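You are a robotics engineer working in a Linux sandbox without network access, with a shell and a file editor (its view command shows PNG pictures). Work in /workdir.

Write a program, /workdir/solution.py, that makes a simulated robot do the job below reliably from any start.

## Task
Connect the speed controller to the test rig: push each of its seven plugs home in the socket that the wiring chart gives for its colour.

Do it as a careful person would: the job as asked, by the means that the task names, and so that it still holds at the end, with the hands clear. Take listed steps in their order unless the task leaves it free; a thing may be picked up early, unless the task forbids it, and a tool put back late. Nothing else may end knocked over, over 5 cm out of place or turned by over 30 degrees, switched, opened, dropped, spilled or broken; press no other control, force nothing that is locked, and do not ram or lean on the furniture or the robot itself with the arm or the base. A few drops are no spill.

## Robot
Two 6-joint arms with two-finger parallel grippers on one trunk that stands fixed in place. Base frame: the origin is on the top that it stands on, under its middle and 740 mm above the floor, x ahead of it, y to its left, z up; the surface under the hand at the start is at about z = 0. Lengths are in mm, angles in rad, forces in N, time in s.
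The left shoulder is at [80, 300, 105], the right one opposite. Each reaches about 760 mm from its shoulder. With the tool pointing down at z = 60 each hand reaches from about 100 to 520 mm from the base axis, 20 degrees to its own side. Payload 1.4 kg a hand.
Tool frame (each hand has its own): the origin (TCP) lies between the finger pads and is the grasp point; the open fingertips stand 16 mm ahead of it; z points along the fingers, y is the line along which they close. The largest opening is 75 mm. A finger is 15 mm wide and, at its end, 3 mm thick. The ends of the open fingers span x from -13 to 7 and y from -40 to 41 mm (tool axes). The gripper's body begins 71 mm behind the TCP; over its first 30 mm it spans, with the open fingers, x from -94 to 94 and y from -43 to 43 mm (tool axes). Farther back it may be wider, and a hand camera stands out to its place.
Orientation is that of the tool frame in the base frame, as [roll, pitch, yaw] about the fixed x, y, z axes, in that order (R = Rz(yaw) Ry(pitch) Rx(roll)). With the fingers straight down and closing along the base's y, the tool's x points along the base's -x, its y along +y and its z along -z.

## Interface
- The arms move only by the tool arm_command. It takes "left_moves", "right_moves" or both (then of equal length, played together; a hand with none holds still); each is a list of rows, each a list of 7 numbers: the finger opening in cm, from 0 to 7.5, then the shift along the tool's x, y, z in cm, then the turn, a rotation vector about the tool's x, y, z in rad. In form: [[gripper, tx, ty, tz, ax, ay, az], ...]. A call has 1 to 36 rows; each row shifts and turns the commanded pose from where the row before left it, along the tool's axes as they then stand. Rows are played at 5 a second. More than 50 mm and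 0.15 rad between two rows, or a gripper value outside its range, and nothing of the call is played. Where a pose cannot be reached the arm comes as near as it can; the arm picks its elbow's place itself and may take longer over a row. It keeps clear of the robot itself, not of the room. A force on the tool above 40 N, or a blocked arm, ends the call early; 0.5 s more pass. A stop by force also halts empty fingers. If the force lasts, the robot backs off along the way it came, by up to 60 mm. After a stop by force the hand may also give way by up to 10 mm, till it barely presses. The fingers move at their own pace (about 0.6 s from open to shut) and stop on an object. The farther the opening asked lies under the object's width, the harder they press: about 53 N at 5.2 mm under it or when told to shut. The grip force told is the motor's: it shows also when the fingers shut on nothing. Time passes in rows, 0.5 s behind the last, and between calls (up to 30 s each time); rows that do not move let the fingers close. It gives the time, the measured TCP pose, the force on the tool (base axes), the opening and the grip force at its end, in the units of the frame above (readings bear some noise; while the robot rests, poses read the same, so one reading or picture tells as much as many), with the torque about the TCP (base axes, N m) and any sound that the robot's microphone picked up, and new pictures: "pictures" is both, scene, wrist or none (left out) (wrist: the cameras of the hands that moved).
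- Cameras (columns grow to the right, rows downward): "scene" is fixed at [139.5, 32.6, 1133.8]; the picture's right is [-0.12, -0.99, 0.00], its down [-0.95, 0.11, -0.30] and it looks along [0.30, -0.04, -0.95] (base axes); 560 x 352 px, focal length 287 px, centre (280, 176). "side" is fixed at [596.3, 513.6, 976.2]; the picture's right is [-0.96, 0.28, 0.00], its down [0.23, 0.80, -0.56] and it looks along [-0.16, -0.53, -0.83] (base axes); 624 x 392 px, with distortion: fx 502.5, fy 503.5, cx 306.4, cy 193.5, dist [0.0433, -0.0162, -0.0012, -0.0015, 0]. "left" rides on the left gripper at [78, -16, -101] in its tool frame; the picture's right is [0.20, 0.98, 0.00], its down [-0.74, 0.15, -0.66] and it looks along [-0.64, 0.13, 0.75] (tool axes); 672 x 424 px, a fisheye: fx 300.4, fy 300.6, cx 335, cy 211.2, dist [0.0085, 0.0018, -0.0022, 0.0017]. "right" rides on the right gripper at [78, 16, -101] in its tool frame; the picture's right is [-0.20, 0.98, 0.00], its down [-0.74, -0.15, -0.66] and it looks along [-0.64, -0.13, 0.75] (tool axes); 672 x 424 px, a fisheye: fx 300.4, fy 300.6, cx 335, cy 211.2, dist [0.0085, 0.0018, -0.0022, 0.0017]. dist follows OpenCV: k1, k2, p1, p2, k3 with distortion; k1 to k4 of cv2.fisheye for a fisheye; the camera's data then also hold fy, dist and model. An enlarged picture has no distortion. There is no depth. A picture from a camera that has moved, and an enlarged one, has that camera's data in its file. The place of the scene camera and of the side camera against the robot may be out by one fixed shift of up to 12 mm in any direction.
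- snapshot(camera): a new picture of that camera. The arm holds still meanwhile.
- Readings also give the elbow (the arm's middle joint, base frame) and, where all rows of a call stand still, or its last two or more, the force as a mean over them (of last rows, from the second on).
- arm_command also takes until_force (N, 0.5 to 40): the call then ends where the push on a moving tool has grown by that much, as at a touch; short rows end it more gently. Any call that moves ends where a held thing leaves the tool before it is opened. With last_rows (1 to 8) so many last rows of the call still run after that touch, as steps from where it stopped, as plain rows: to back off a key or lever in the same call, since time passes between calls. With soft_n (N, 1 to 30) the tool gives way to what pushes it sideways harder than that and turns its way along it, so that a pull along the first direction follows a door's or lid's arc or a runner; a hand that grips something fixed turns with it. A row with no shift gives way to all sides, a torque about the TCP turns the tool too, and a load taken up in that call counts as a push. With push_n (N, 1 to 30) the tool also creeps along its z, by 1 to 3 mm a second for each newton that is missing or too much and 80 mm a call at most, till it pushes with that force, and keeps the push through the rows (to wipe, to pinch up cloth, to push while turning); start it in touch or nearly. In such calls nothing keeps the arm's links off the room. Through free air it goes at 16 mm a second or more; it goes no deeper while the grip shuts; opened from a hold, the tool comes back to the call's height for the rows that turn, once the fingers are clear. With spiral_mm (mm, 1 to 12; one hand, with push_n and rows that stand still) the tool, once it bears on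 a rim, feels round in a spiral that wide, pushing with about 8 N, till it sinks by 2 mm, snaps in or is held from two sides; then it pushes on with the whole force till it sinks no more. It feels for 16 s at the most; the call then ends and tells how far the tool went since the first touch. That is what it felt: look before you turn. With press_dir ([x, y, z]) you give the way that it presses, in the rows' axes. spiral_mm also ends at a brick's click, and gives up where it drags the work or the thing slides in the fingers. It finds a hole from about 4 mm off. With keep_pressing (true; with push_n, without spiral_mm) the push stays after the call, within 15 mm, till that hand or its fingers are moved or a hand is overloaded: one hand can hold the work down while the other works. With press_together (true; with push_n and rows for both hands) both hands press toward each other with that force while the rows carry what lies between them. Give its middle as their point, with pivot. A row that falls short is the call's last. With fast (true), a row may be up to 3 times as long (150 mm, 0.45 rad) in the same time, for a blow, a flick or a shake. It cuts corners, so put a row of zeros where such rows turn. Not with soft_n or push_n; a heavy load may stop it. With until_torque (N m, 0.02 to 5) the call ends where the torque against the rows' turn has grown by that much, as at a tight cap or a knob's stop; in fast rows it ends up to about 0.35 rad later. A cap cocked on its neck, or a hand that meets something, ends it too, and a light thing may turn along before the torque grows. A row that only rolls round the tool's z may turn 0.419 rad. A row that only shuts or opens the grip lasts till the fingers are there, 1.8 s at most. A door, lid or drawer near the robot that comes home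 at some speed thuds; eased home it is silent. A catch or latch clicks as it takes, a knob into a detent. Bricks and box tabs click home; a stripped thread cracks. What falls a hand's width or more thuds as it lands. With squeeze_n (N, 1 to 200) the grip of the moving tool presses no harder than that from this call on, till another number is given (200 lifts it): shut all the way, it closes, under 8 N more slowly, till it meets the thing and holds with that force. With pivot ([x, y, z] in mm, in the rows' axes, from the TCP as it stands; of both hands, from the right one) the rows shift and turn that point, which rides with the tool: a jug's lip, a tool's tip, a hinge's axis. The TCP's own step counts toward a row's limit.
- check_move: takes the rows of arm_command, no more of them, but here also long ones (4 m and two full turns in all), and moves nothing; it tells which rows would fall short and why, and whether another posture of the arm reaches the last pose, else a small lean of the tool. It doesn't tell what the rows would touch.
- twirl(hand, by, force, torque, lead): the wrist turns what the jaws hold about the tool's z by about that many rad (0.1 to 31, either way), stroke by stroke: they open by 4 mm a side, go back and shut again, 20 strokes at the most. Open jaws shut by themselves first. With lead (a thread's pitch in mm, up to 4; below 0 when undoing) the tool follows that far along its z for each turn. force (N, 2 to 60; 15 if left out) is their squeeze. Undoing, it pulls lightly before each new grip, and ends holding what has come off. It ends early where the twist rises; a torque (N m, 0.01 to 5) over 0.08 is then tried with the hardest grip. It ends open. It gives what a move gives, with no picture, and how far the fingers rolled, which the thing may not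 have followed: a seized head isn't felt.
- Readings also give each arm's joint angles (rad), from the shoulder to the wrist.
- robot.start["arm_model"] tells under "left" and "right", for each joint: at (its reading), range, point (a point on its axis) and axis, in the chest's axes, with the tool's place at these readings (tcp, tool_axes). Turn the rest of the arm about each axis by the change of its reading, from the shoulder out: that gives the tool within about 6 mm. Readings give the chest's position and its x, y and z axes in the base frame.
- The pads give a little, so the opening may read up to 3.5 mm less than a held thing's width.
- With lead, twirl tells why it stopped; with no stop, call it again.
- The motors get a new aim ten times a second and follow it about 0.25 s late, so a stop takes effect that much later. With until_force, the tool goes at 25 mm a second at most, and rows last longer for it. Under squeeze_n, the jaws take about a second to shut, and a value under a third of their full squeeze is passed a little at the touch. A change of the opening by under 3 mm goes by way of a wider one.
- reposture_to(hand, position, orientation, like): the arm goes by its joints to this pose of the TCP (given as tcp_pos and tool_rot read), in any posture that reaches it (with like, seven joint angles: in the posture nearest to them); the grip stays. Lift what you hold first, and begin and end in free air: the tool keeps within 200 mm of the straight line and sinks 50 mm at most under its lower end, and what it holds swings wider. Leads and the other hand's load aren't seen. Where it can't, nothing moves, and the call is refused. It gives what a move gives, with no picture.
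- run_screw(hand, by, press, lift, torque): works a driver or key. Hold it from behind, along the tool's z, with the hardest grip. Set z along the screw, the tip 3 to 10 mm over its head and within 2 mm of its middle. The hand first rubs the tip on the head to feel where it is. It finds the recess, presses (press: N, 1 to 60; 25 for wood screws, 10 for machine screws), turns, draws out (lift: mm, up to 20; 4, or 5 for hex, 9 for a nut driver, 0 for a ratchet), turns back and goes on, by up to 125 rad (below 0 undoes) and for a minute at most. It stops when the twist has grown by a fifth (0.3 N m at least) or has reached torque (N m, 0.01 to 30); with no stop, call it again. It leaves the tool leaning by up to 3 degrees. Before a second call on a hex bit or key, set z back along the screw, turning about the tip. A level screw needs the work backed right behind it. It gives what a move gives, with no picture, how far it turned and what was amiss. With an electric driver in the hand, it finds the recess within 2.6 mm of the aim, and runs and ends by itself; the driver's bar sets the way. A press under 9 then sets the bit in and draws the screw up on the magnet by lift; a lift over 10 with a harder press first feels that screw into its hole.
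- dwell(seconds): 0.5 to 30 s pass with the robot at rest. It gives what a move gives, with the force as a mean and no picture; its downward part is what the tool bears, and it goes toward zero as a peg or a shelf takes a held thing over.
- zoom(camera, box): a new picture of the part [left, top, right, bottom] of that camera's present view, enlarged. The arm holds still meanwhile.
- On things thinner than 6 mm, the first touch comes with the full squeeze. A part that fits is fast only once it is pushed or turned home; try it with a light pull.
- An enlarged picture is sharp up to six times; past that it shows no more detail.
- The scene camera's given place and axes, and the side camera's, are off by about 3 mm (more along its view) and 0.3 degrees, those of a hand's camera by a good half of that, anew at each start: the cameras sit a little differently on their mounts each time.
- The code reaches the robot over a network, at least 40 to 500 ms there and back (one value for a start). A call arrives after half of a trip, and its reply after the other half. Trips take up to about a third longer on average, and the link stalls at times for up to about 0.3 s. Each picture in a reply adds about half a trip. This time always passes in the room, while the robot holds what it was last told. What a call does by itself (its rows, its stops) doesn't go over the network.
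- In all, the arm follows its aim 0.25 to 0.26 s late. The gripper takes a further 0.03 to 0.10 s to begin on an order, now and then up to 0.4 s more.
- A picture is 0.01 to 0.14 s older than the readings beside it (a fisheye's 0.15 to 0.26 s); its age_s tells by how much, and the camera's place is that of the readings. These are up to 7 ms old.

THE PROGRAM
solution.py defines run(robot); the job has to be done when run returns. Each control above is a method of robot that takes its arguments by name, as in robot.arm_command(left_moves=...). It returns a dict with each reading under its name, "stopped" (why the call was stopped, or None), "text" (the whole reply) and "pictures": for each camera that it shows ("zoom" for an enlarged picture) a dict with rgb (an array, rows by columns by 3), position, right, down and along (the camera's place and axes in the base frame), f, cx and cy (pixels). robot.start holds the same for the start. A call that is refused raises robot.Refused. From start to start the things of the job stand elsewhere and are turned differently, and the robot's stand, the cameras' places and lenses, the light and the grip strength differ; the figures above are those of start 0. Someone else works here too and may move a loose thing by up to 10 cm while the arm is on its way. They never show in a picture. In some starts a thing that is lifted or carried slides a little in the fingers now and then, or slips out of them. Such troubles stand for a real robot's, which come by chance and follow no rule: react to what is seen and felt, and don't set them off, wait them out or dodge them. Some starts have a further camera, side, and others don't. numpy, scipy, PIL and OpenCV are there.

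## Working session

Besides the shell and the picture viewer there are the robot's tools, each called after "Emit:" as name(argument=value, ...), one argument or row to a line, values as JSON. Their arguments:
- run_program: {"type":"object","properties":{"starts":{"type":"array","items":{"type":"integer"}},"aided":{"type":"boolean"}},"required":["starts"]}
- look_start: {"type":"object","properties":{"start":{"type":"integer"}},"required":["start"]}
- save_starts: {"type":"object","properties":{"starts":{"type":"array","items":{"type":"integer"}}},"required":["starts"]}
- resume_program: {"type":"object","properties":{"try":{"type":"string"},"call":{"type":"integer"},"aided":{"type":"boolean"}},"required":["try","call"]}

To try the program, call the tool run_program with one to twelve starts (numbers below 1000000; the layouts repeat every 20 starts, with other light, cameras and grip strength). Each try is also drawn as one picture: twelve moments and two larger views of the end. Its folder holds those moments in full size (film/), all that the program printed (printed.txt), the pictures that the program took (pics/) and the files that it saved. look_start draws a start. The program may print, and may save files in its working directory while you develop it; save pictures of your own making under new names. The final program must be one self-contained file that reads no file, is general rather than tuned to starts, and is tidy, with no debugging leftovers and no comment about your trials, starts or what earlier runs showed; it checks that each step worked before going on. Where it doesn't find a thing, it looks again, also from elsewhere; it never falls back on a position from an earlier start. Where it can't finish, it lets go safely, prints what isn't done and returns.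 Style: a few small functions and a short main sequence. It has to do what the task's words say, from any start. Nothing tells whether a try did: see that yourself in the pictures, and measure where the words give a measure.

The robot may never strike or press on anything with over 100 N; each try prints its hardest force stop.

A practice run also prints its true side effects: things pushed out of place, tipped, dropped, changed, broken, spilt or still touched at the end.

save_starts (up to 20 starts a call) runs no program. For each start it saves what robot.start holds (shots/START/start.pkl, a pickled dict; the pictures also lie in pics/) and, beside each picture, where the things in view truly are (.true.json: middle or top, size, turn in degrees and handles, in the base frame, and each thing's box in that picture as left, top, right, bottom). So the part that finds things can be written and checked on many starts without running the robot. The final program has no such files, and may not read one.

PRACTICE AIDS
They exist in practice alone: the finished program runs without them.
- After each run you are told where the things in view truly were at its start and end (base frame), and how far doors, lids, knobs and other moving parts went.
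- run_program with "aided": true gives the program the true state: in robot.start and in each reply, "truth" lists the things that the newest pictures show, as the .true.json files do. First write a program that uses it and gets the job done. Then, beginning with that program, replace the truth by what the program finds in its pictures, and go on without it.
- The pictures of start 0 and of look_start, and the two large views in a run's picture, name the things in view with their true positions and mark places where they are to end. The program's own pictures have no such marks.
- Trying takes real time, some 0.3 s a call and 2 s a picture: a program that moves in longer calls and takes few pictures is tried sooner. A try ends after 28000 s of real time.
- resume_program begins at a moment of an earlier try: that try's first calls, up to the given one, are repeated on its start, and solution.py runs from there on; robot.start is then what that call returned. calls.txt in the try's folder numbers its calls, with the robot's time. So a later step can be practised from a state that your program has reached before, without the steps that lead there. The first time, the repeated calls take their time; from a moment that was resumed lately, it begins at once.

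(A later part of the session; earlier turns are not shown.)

```bash
cd /workdir && cat src/e_plan.py src/z_dev.py
```

```text
# ---------------------------------------------------------------- what is known, and planning

class Job:
    """The arms, the wiring, where the loose plugs were last seen and which are home."""

    def __init__(self, robot):
        self.arms, self.active = [Arm(robot, "left"), Arm(robot, "right")], None
        self.troubles = (Setback, robot.Refused)
        self.wiring, self.lying, self.first_y = {}, {}, {}
        self.home, self.laid_aside = set(), set()
        self.setbacks = dict.fromkeys(COLOURS, 0)

    def seat(self, colour, depth=0.0):
        """The plug's pose when it is home, or when it lacks -depth of that."""
        return pose((depth - BODY_FRONT, SOCKET_Y[self.wiring[colour]], SOCKET_Z))

    def taken(self):
        return [self.wiring[colour] for colour in self.home]

    def missing(self):
        return [colour for colour in COLOURS if colour not in self.home and colour not in self.lying]

    def inserters(self, colour):
        """The arms that reach this plug's socket with ease, the nearer one first."""
        seat = self.seat(colour)
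        near = sorted(self.arms, key=lambda arm: -arm.sign * seat[1, 3])
        return [arm for arm in near if arm.reaches(seat @ GRIP, 0.35)] or near[:1]


def raised(matrix, height):
    """The pose lifted straight up to at least this height."""
    return pose((0, 0, max(0.0, height - matrix[2, 3]))) @ matrix


def obstacles(job, colour, seated, tail=TAIL):
    """Boxes round the rig, what stands behind it, the controller, the wall and the other plugs."""
    return ([(pose((125, 0, 0)), (125, RIG_HALF, RIG_TOP)), (pose((125 + RIG_DEPTH, 0, 0)), (125, RIG_HALF, 170)),
             (pose(CONTROLLER), CONTROLLER_HALF), (pose((0, SIDE_WALL - 200, 0)), (999, 220, 999))]
            + [(job.seat(other), (BODY_FRONT + tail, 11, 8)) for other in COLOURS if other in seated]
            + [(at @ pose((2, 0, 0)), (23, 11, 8)) for other, at in job.lying.items() if other != colour])


def hand_clearance(tool, opening, boxes):
    shares = np.linspace(0, 0.5, 5)[:, None, None, None]
    points = apply(tool, np.vstack([(part[:, None] * shares + part * (1 - shares)).reshape(-1, 3)
                                    for part in hand_parts(opening)]))
    return min(np.linalg.norm(np.maximum(np.abs(apply(inv(at), points)) - half, 0), axis=1).min()
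               for at, half in boxes)


def clear_grip(arm, plug, boxes, margin=3.0, retry=0):
    """The tool's pose and opening for taking a plug from behind, leaning aside if need be, or None."""
    upright = level(plug[:3, 3], heading(plug))
    leans = np.radians([*np.roll((0, 10, -10), -retry), 20, -20])
    for lean, opening in itertools.product(leans, (36, 29)):
        tool = upright @ pose((0, 0, opening / 2 * np.sin(abs(lean))), (lean, -0.6 * plug[2, 0], 0)) @ GRIP
        if (hand_clearance(tool, opening, boxes) > margin and arm.reaches(tool)
                and arm.reaches(pose((0, 0, HOVER)) @ tool, 0.05)):
            return tool, opening
    return None


def plan_grip(job, arm, colour, plug):
    """A grip that keeps clear of everything, else one that may brush the leads of seated plugs."""
    return (clear_grip(arm, plug, obstacles(job, colour, job.home), retry=job.setbacks[colour] // 2)
            or clear_grip(arm, plug, obstacles(job, colour, job.home, tail=0), margin=1.5))


def lead_course(job, colour):
    """Points on the bench near which this plug's lead will lie once the plug is home."""
    socket, bend = job.seat(colour)[1, 3], apply(job.lying[colour], (-70, 0, 0))[1]
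    back = np.arange(30.0, 170.0, 5)
    return np.c_[-back, np.interp(back, (40, 170), (socket, np.clip(bend, socket - 50, socket + 50)))]


def in_the_way(job, colour, room=LEAD_ROOM):
    """The loose plugs that this one's lead would cover or come close to."""
    course = lead_course(job, colour)
    return [other for other, at in job.lying.items() if other != colour
            and np.linalg.norm(course - apply(at, (-5, 0, 0))[:2], axis=1).min() < room]


def waits_for(job, colour, other):
    """Where two leads must cross, the inner one goes first; the other way round they would twist."""
    crossing = (job.first_y[colour] - job.first_y[other]) * (job.wiring[colour] - job.wiring[other]) < 0
    return crossing and abs(job.first_y[other]) < abs(job.first_y[colour])


def next_colour(job):
    """The plug that waits for the fewest others and covers the fewest that could go before it."""
    def trouble(colour):
        covered = [other for other in in_the_way(job, colour, 65) if not waits_for(job, other, colour)]
        return (job.setbacks[colour] // 3, sum(waits_for(job, colour, other) for other in job.lying),
                len(covered), abs(job.first_y[colour]))
    return min(job.lying, key=trouble)


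def arm_for(job, colour):
    """An arm that can take the plug, if possible one that also reaches its socket."""
    plug, able = job.lying[colour], job.inserters(colour)
    near = sorted(job.arms, key=lambda arm: -arm.sign * plug[1, 3])
    for arm in sorted(near, key=lambda arm: arm not in able):
        if plan_grip(job, arm, colour, plug):
            return arm
    return near[0]


def relay_place(job, colour, taker):
    """Where a plug is best left for the other hand."""
    return level((-120, job.seat(colour)[1, 3] - 90 * taker.sign, 8), 15 * taker.sign)


def cell(points):
    """Where points of the bench frame lie in a bench map."""
    return (np.asarray(points)[..., :2] - (-300, -450)) / 2


def bench_maps(view, colour, plug):
    """Maps of the bench without this plug and its lead: what is not bare, and where other leads lie."""
    above = functools.partial(view.flatten, plane=inv(view.camera) @ pose((-150, 0, 3)),
                              width=300, height=900, scale=0.5)
    coloured = {name: above(colour_fields(view, name)[0]) for name in {*HUES, colour}}
    light = np.log(above(cv2.GaussianBlur(view.rgb, (0, 0), 1) * (1 - view.hand[..., None])) + 25)
    used = (cv2.morphologyEx(light, cv2.MORPH_GRADIENT, np.ones((3, 3))).max(2) > 0.15).astype(np.uint8)
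    used[cv2.dilate(coloured.pop(colour), np.ones((7, 7))) > 0.4] = 0
    paint(used, cell(apply(plug, box_corners((0, 0, 0), (34, 22, 0)))), 0)
    leads = np.maximum.reduce(list(coloured.values()))
    used[(light.max(2) < np.log(26)) | (leads > 0.5)] = 1
    return used, leads


def free_spot(job, view, colour, wish, arms, makes_way_for=None):
    """A bare place near the wished pose where all these arms can take the plug.

    It is within the lead's length and, if that can be had, on this side of the other leads.
    """
    plug = job.lying[colour]
    used, leads = bench_maps(view, colour, plug)
    for point in lead_course(job, makes_way_for) if makes_way_for else ():
        cv2.circle(used, tuple(map(int, cell(point))), int(LEAD_ROOM - 22) // 2, 1, -1)
    room = 2 * cv2.distanceTransform(1 - used, cv2.DIST_L2, 5)
    spots = np.mgrid[-175:-49:5, -350:351:5, 8:9].reshape(3, -1).T
    spine = spots[:, None] + np.outer((-18, -5, 8, 18), wish[:3, 0])
    way = np.linspace(plug[:3, 3], spots, 50, axis=1)
    span = np.linalg.norm(spots - CONTROLLER, axis=1)
    length = max(np.linalg.norm(at[:3, 3] - CONTROLLER) for at in (plug, job.seat(colour)))
    cost = (np.linalg.norm(spots - wish[:3, 3], axis=1) + 0.3 * span + 5 * np.maximum(span - length, 0)
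            + 120 * (view.sample(leads, cell(way)).max(1) > 0.4)
            + 8 * sum(np.maximum(ARM_ROOM - arm.stretch(spots), 0) for arm in arms)
            - 12 * np.minimum(view.sample(room, cell(spine)).min(1), 24))
    view.room = room  # dev
    boxes = obstacles(job, colour, {*job.home, makes_way_for})
    for spot in spots[np.argsort(cost)[:600:2]]:
        place = level(spot, heading(wish))
        if all(clear_grip(arm, place, boxes) for arm in arms):
            note('    spot', spot, 'wish', wish[:2, 3], 'room', view.sample(room, cell(spot + np.outer((-18, -5, 8, 18), wish[:3, 0]))[None]))  # dev
            return place
    raise Setback("there is no free place to lay it")


# ======== development only
import pickle, time, traceback
np.set_printoptions(precision=1, suppress=True, linewidth=200)
cv2.setNumThreads(1)
def tw(T): t=twist(T);t[3:]=np.degrees(t[3:]);return t
LOG=[];NOTES=[]
def note(*a): NOTES.append(' '.join(map(str,a)))
class Spy:
    def __init__(s,robot): s.r=robot;s.start=robot.start;s.Refused=robot.Refused;s.n=0;s.t=0;s.truth=None
    def __getattr__(s,name):
        def f(**k):
            o=getattr(s.r,name)(**k);s.n+=1;s.t=o.get('time_s',s.t);s.truth=o.get('truth') or s.truth
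            if name=='arm_command':
                extra=[l for l in o['text'].split('\n') if l and 'joints allow' not in l and 'stops so far' not in l and not l.startswith('stopped') and not l.startswith(('left_','right_','time_s','chest'))]
                if extra or o['stopped']: note('  *[%d] %.0fs'%(s.n,s.t),o['stopped'] or '',' | '.join(extra)[:300])
            return o
        return f
_look=Arm.look
def look(s,points):
    v=_look(s,points);v.n=s.robot.n+1
    LOG.append(dict(n=v.n,t=s.robot.t,side=s.side,camera=v.camera.copy(),mount=s.mount.copy(),gap=s.gap,f=v.f,centre=v.centre,fn=[f.name for f in traceback.extract_stack()[-4:-1]],joints=s.joints.copy(),view=v))
    if len(LOG)>6: flush(LOG[-7])
    return v
def flush(l):
    if 'view' in l: v=l.pop('view');l['after']=v.camera;l['notes']={k:getattr(v,k) for k in ('tips','plugs','room') if hasattr(v,k)}
Arm.look=look
_play=Arm.play;WALL=[999.]
def play(s,targets,**k):
    if s.side=='right':
        for j in targets:
            chain=np.eye(4)
            for (p,a),ang in list(zip(s.axes,j-s.zero))[:2]:
                l=pose(p,a*ang);l[:3,3]-=l[:3,:3]@p;chain=chain@l
            ELBOW.append(apply(chain,s.axes[2][0])[1])
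        WALL[0]=s.bench[1,3]-500
    return _play(s,targets,**k)
ELBOW=[];Arm.play=play
_run=run
def run(robot):
    t=time.process_time();spy=Spy(robot)
    try: _run(spy)
    except Exception: print(traceback.format_exc()[-900:])
    for l in LOG: flush(l)
    pickle.dump(LOG,open('log.pkl','wb'));open('notes.txt','w').write('\n'.join(NOTES)+'\n')
    print('elbow room %.0f'%(min(ELBOW)-WALL[0]-57), ''.join(n.split()[1][0]+('' if n.split()[1]==n.split()[3] else '(%s)'%n.split()[3][0]) for n in NOTES if n.startswith('==')), 'cpu %.0f s, robot %.0f s, calls %d, pictures %d'%(time.process_time()-t,spy.t,spy.n,len(LOG)))
```

```bash
cd /workdir && cat src/f_steps.py
```

```text
# ---------------------------------------------------------------- looking round

def take_turn(job, arm):
    """Let this arm alone, or none, work over the bench: draw back the other if it is out."""
    other = job.active
    if other not in (None, arm):
        other.opening = 75.0
        other.go(raised(other.tool(), TRAVEL_Z), inv(other.bench) @ hand_pose((290, 325 * other.sign, 185), 0, 15))
    job.active = arm


def calibrate_camera(arm):
    """Correct the hand camera's given place, by the fingertips against three parts of the light wall."""
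    drawn_back, places = hand_pose((260, 315 * arm.sign, 150), 0, 5), []
    arm.go(drawn_back)
    for x, y, z in ((400, 260, 240), (390, 215, 285), (380, 290, 320)):
        arm.go(hand_pose((x, y * arm.sign, z), 0, 60))
        places.append(arm.find_camera())
    arm.go(drawn_back)
    note('    mount shift', (np.array(places) - arm.mount[:3, 3]).round(1).tolist())  # dev
    arm.mount = pose(np.median(places, axis=0) - arm.mount[:3, 3]) @ arm.mount


def find_rig(arm):
    """Fix the arm's bench frame.  Till then, its poses are in the base frame."""
    for x, y, z, tilt in ((300, 90, 200, 40), (240, 40, 190, 33), (210, 20, 200, 33), (330, 60, 230, 36)):
        arm.go(hand_pose((x, y * arm.sign, z), -8 * arm.sign, tilt))
        view = arm.look(box_corners((x + 190, 0, 35), (0, 420, 45)))
        seen, share, information = search_rig(view, view.camera[2, :3])
        note(arm.side, 'rig share %.2f' % share)  # dev
        if share > 0.95:
            bench = view.camera @ seen
            arm.bench = level((*bench[:2, 3], 0), heading(bench))
            arm.learn(seen, information)
            return
    raise Setback("the rig was not found")


def read_wiring(arm):
    """Each colour's socket, by the labels and the chart; from other places if the words are not clear."""
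    for y, z, tilt in ((110, 420, 68), (40, 420, 72), (190, 420, 64), (90, 370, 76), (140, 450, 70)):
        arm.go(hand_pose((-110, y - 20, 220), -8, 30))
        words = []
        for group in np.split(SOCKET_Y, (2, 5)):
            view = arm.look(box_corners((18, group.mean(), 45), (25, 120, 35)))
            arm.sight_rig(view, (), (25, 0))
            words += [label_word(view, socket) for socket in group]
        arm.go(hand_pose((-130, y, z), -0.1 * y, tilt))
        wiring = match_words(chart_rows(arm.look(box_corners(CHART_GUESS, (0, 330, 200)))), words)
        arm.go(hand_pose((-150, 130, 220), 0, 28))
        if wiring:
            return wiring
    raise Setback("the wiring chart could not be read")


def look_over(job, arm, y, x=-190, z=190, tilt=15):
    """Look down on the bench round y and note where the loose plugs lie."""
    take_turn(job, arm)
    arm.opening = 75.0
    arm.go(raised(arm.tool(), TRAVEL_Z), hand_pose((x, arm.sign * max(arm.sign * y, 60), z), 0, tilt))
    view = arm.look(box_corners((x + 5 * tilt + 10, y, 0), (125, 210, 0)))
    arm.sight_rig(view, job.taken(), (25, 0))
    for colour in set(COLOURS) - job.home:
        found = plug_on_bench(view, colour, 0.45)
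        if found is not None:
            job.lying[colour] = found
            job.first_y.setdefault(colour, found[1, 3])
            note('    see [%d]' % view.n, colour, view.score, tw(found)[[0, 1, 2, 3, 5]])  # dev
    return view


def search(job):
    """Look for the plugs whose place is not known, from one place after another."""
    for place, y in itertools.product(((-190, 190, 15), (-130, 160, 12), (-200, 135, 0)), (170, 40, 310)):
        for arm in sorted(job.arms, key=lambda arm: arm is not job.active):
            if job.missing():
                look_over(job, arm, arm.sign * y, *place)


def is_home(plug, seat):
    return plug[0, 3] > seat[0, 3] - HOME_GAP and abs(plug[1, 3] - seat[1, 3]) < HOME_GAP


def look_at_socket(job, arm, colour):
    """The pose of the plug in this colour's socket, or None; of two looks, the one that is deeper."""
    seat, seen = job.seat(colour), []
    take_turn(job, arm)
    arm.opening = 75.0
    for offset in ((-50, 0, 85), (-25, 12 * arm.sign, 55)):
        arm.go(raised(arm.tool(), 100), pose(offset) @ seat @ GRIP)
        view = arm.look(box_corners(seat[:3, 3], (30, 75, 35)))
        arm.sight_rig(view, job.taken())
        plug = plug_in_socket(view, seat)
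        note('  check [%d]' % view.n, colour, view.score, None if plug is None else tw(inv(seat) @ plug)[:3])  # dev
        if plug is not None and is_home(plug, seat):
            return plug
        seen += [] if plug is None else [plug]
    return max(seen, key=lambda plug: plug[0, 3], default=None)


# ---------------------------------------------------------------- handling a plug

def measure_grip(arm, grip):
    """Where the held plug sits in the hand, if it is held well."""
    view = arm.look(apply(arm.tool() @ grip, box_corners((0, 0, 0), (22, 22, 18))))
    found = plug_in_hand(view, arm.mount, grip)
    note('    in hand [%d]' % view.n, view.score, None if found is None else tw(GRIP @ found)[[0, 1, 2, 4]], 'gap', arm.gap)  # dev
    if found is None or not arm.holds_plug() or (np.abs(twist(GRIP @ found)) > (7, 3, 6, 0.2, 0.25, 0.2)).any():
        raise Setback("it does not sit well in the fingers")
    return found


def grasp(arm, tool):
    """Come down to this pose and shut the fingers on the plug."""
    arm.go(pose((0, 0, 25)) @ tool, tool, speed=15)
    arm.settle(tool, 1.5, tries=3)
    arm.set_fingers(0)
    note('    closed', arm.gap, tw(inv(tool) @ arm.tool()))  # dev
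    if not arm.holds_plug():
        raise Setback("the fingers did not close on the plug alone")


def pick(job, arm, colour):
    """Take the plug off the bench, looking at it again from close by till it is where it was thought."""
    plug, steady = job.lying.pop(colour), False
    for _ in range(4):
        tool, arm.opening = plan_grip(job, arm, colour, plug) or (None, arm.opening)
        if tool is None:
            raise Setback("the hand cannot get at it")
        if steady:
            return grasp(arm, tool)
        above = pose((0, 0, HOVER)) @ tool
        arm.go(*[raised(above, TRAVEL_Z)] * int(arm.tool()[2, 3] > TRAVEL_Z), above)
        view = arm.look(np.vstack([apply(plug, box_corners((0, 0, 0), (50, 50, 0))),
                                   box_corners((0, apply(plug, (40, 0, 0))[1], SOCKET_Z), (0, 60, 20))]))
        arm.sight_rig(view, job.taken())
        found = plug_on_bench(view, colour, 0.28)
        if found is None:
            break
        note('    plug [%d]' % view.n, view.score, tw(inv(plug) @ found), 'opening', arm.opening)  # dev
        steady = np.linalg.norm(found[:3, 3] - plug[:3, 3]) < 12 and unit(found[:2, 0]) @ unit(plug[:2, 0]) > 0.95
        plug = found
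    raise Setback("it is no longer where it was")


def carry(arm, goal):
    """Lift the plug over the others, clear of the rig, and bring it to the goal."""
    start = raised(arm.tool() @ inv(GRIP), CARRY_Z)
    clear = pose((min(0.0, -60 - start[0, 3]), 0, 0)) @ start
    arm.go(*(at @ GRIP for at in (start, clear, raised(goal, CARRY_Z), goal)), speed=12, until_force=SNAG_FORCE)
    note('    carried', arm.force, 'gap', arm.gap)  # dev
    if not arm.holds_plug():
        raise Setback("it slipped on the way")


def let_go(arm):
    """Open the fingers and draw them up and away."""
    arm.set_fingers(32.0)
    arm.go(pose((0, 0, HOVER)) @ arm.tool() @ pose((0, 0, -10)), speed=15)


def lay_down(arm, spot):
    carry(arm, pose((0, 0, 6)) @ spot)
    arm.go(spot @ GRIP, speed=3)
    let_go(arm)


def nose_offset(job, arm, colour, grip):
    """How far the held plug's nose is from where it will be at home."""
    return apply(inv(job.seat(colour)) @ arm.tool() @ grip, (NOSE_TIP, 0, 0)) - (NOSE_TIP, 0, 0)


def line_up(job, arm, colour, grip):
    """Bring the nose to the socket's mouth, measuring plug and socket on the way."""
    sighted = False
    for depth, slacks in ((-40, (8, 0)), (-16, (0,))):
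        arm.settle(job.seat(colour, depth) @ inv(grip), 2, tries=2)
        grip = measure_grip(arm, grip)
        view = arm.look(box_corners(job.seat(colour, BODY_FRONT)[:3, 3], (0, 120, 40)))
        held = np.zeros_like(view.hand)
        paint(held, view.pixels(apply(inv(arm.mount) @ grip, box_corners((3, 0, 0), (25, 12, 10)))), 1.0)
        sighted |= arm.sight_rig(view, job.taken(), slacks, held)
    if not sighted:
        raise Setback("the socket is not to be seen")
    for _ in range(5):
        arm.go(job.seat(colour, -14) @ inv(grip))
        if np.linalg.norm(nose_offset(job, arm, colour, grip)[1:]) < 0.8:
            break
    note('    tip', nose_offset(job, arm, colour, grip), _)  # dev
    return grip


def bear(job, arm, colour, grip, aim, *forces):
    """Aim the held plug at this offset from home and bear on it; return the offset that it then has."""
    if not arm.holds_plug():
        raise Setback("it slipped at the socket")
    arm.press(pose(aim) @ job.seat(colour) @ inv(grip), apply(grip, (20, 0, 0)), *forces)
    note('    press', np.round(aim, 1), forces, 'tip', nose_offset(job, arm, colour, grip), arm.force)  # dev
    return nose_offset(job, arm, colour, grip)


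def feel_in(job, arm, colour, grip):
    """Ease the nose into the socket, correcting the aim as it bears on the rim; tell whether it went in."""
    aside = np.zeros(3)
    for depth, forces in [(-11, (1, 2, 2))] * 2 + [(-8, (3, 4, 4)), (-6, (5, 6, 6, 6)), (-6, (2, 6, 6, 6))]:
        offset = bear(job, arm, colour, grip, aside + (depth, 0, 0), *forces)
        if offset[0] > -6.5:
            return True
        aside -= offset * (0, 0.7, 0.7)
    return False


def push_home(job, arm, colour, grip):
    """Push the plug in till it snaps and try it with a light pull; tell whether it holds."""
    push = functools.partial(bear, job, arm, colour, grip)
    for force in PUSH_FORCES:
        rest = push((0, 0, 0), force, force, 0)
        if arm.latched:
            break
    push(rest, -PULL_FORCE, -PULL_FORCE)
    holds = push(rest, 0, 0)[0] > rest[0] - 2.5
    push((0, 0, 0), 8, 8, 0, 0)
    return holds and arm.latched


def insert(job, arm, colour):
    """Seat the plug that is held in front of its socket.  One that sticks is left there, to be taken anew."""
    grip = inv(GRIP)
    for _ in range(3):
        grip, arm.latched = line_up(job, arm, colour, grip), False
        if feel_in(job, arm, colour, grip):
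            if push_home(job, arm, colour, grip):
                job.home.add(colour)
            return let_go(arm)
        bear(job, arm, colour, grip, (-18, 0, 0), -PULL_FORCE, 0, 0)
    raise Setback("it does not go in")


def reseat(job, arm, colour, plug, afresh):
    """Take hold of a plug that is in its socket but not home; push it on, or else draw it out and seat it anew."""
    arm.opening, arm.latched = 36.0, colour in job.home
    grasp(arm, job.seat(colour, plug[0, 3] + BODY_FRONT) @ GRIP)
    if not afresh and push_home(job, arm, colour, inv(GRIP)):
        job.home.add(colour)
        return let_go(arm)
    job.home.discard(colour)
    bear(job, arm, colour, inv(GRIP), (-18, 0, 0), -PULL_FORCE, 0, 0)
    insert(job, arm, colour)


def put_back(arm, place):
    """After a setback, bring what is still held back to its place, or else just down, and lift the hand."""
    if arm.opening == 0 and arm.gap > 10 and np.linalg.norm((arm.tool() - place @ GRIP)[:3, 3]) > 15:
        with contextlib.suppress(Setback):
            carry(arm, pose((0, 0, 6)) @ place)
        with contextlib.suppress(Setback):
            here = arm.tool() @ inv(GRIP)
            low = level((min(here[0, 3], -35), here[1, 3], 10), heading(here)) @ GRIP
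            arm.go(raised(low, arm.tool()[2, 3]), low, speed=6, until_force=SNAG_FORCE)
    let_go(arm)


@contextlib.contextmanager
def attempt(job, arm, colour, place):
    """Run a step on a plug; if it fails, put the plug back and find out where things lie now."""
    try:
        yield
    except job.troubles as trouble:
        print(f"{colour} plug: {trouble}")
        note('!!', colour, trouble)  # dev
        job.setbacks[colour] += 1
        job.lying.pop(colour, None)
        put_back(arm, place)
        look_over(job, arm, place[1, 3])
        search(job)


# ---------------------------------------------------------------- the job

def survey(job):
    """Find the rig with both arms, read the wiring and find the plugs."""
    for arm in job.arms:
        calibrate_camera(arm)
    for arm in reversed(job.arms):
        take_turn(job, arm)
        find_rig(arm)
    job.wiring = read_wiring(job.active)
    search(job)


def move_plug(job, colour, wish, takers=(), makes_way_for=None):
    """Lay a plug on a free spot near the wished pose, where the takers can get at it too."""
    arm, plug = arm_for(job, colour), job.lying[colour]
    with attempt(job, arm, colour, plug):
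        view = look_over(job, arm, (plug[1, 3] + 2 * wish[1, 3]) / 3)
        spot = free_spot(job, view, colour, wish, [arm, *takers], makes_way_for)
        pick(job, arm, colour)
        lay_down(arm, spot)
        look_over(job, arm, spot[1, 3])
        search(job)


def work_on(job, colour):
    """Do the next thing for this plug: clear its way, pass it to the other hand, or seat it."""
    blockers = [other for other in in_the_way(job, colour) if (other, colour) not in job.laid_aside]
    arm, able, plug = arm_for(job, colour), job.inserters(colour), job.lying[colour]
    note('==', colour, 'subject', blockers[0] if blockers else colour, arm.side, 'blockers', blockers)  # dev
    if blockers:
        job.laid_aside.add((blockers[0], colour))
        move_plug(job, blockers[0], job.lying[blockers[0]], makes_way_for=colour)
    elif arm not in able:
        move_plug(job, colour, relay_place(job, colour, able[0]), able[:1])
    else:
        with attempt(job, arm, colour, plug):
            look_over(job, arm, plug[1, 3])
            pick(job, arm, colour)
            carry(arm, job.seat(colour, -40))
            insert(job, arm, colour)
        if colour in job.missing():
            check_socket(job, colour)
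            search(job)


def check_socket(job, colour):
    """See whether this plug is home, and seat it again if it is only partly in."""
    arm = job.inserters(colour)[0]
    for tries in range(3):
        plug = look_at_socket(job, arm, colour)
        if plug is not None and colour in job.home and is_home(plug, job.seat(colour)):
            return
        if plug is None or tries == 2:
            return job.home.discard(colour)
        with attempt(job, arm, colour, level((-80, plug[1, 3], 8))):
            reseat(job, arm, colour, plug, afresh=tries > 0)


def connect_all(job):
    """Seat plug after plug; check the sockets when one is heard to pop out, and at the end."""
    for _ in range(MOST_STEPS):
        if not job.lying or any(arm.popped for arm in job.arms):
            for colour in sorted(set(COLOURS) - set(job.lying), key=job.wiring.get):
                check_socket(job, colour)
            for arm in job.arms:
                arm.popped = False
            search(job)
        if not job.lying:
            return
        work_on(job, next_colour(job))


def run(robot):
    job = Job(robot)
    try:
        survey(job)
        connect_all(job)
    except job.troubles as trouble:
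        print(f"Giving up: {trouble}")
    with contextlib.suppress(*job.troubles):
        take_turn(job, None)
    undone = [colour for colour in COLOURS if colour not in job.home]
    print("Not connected: " + ", ".join(undone) if undone else "All seven plugs are home.")
```

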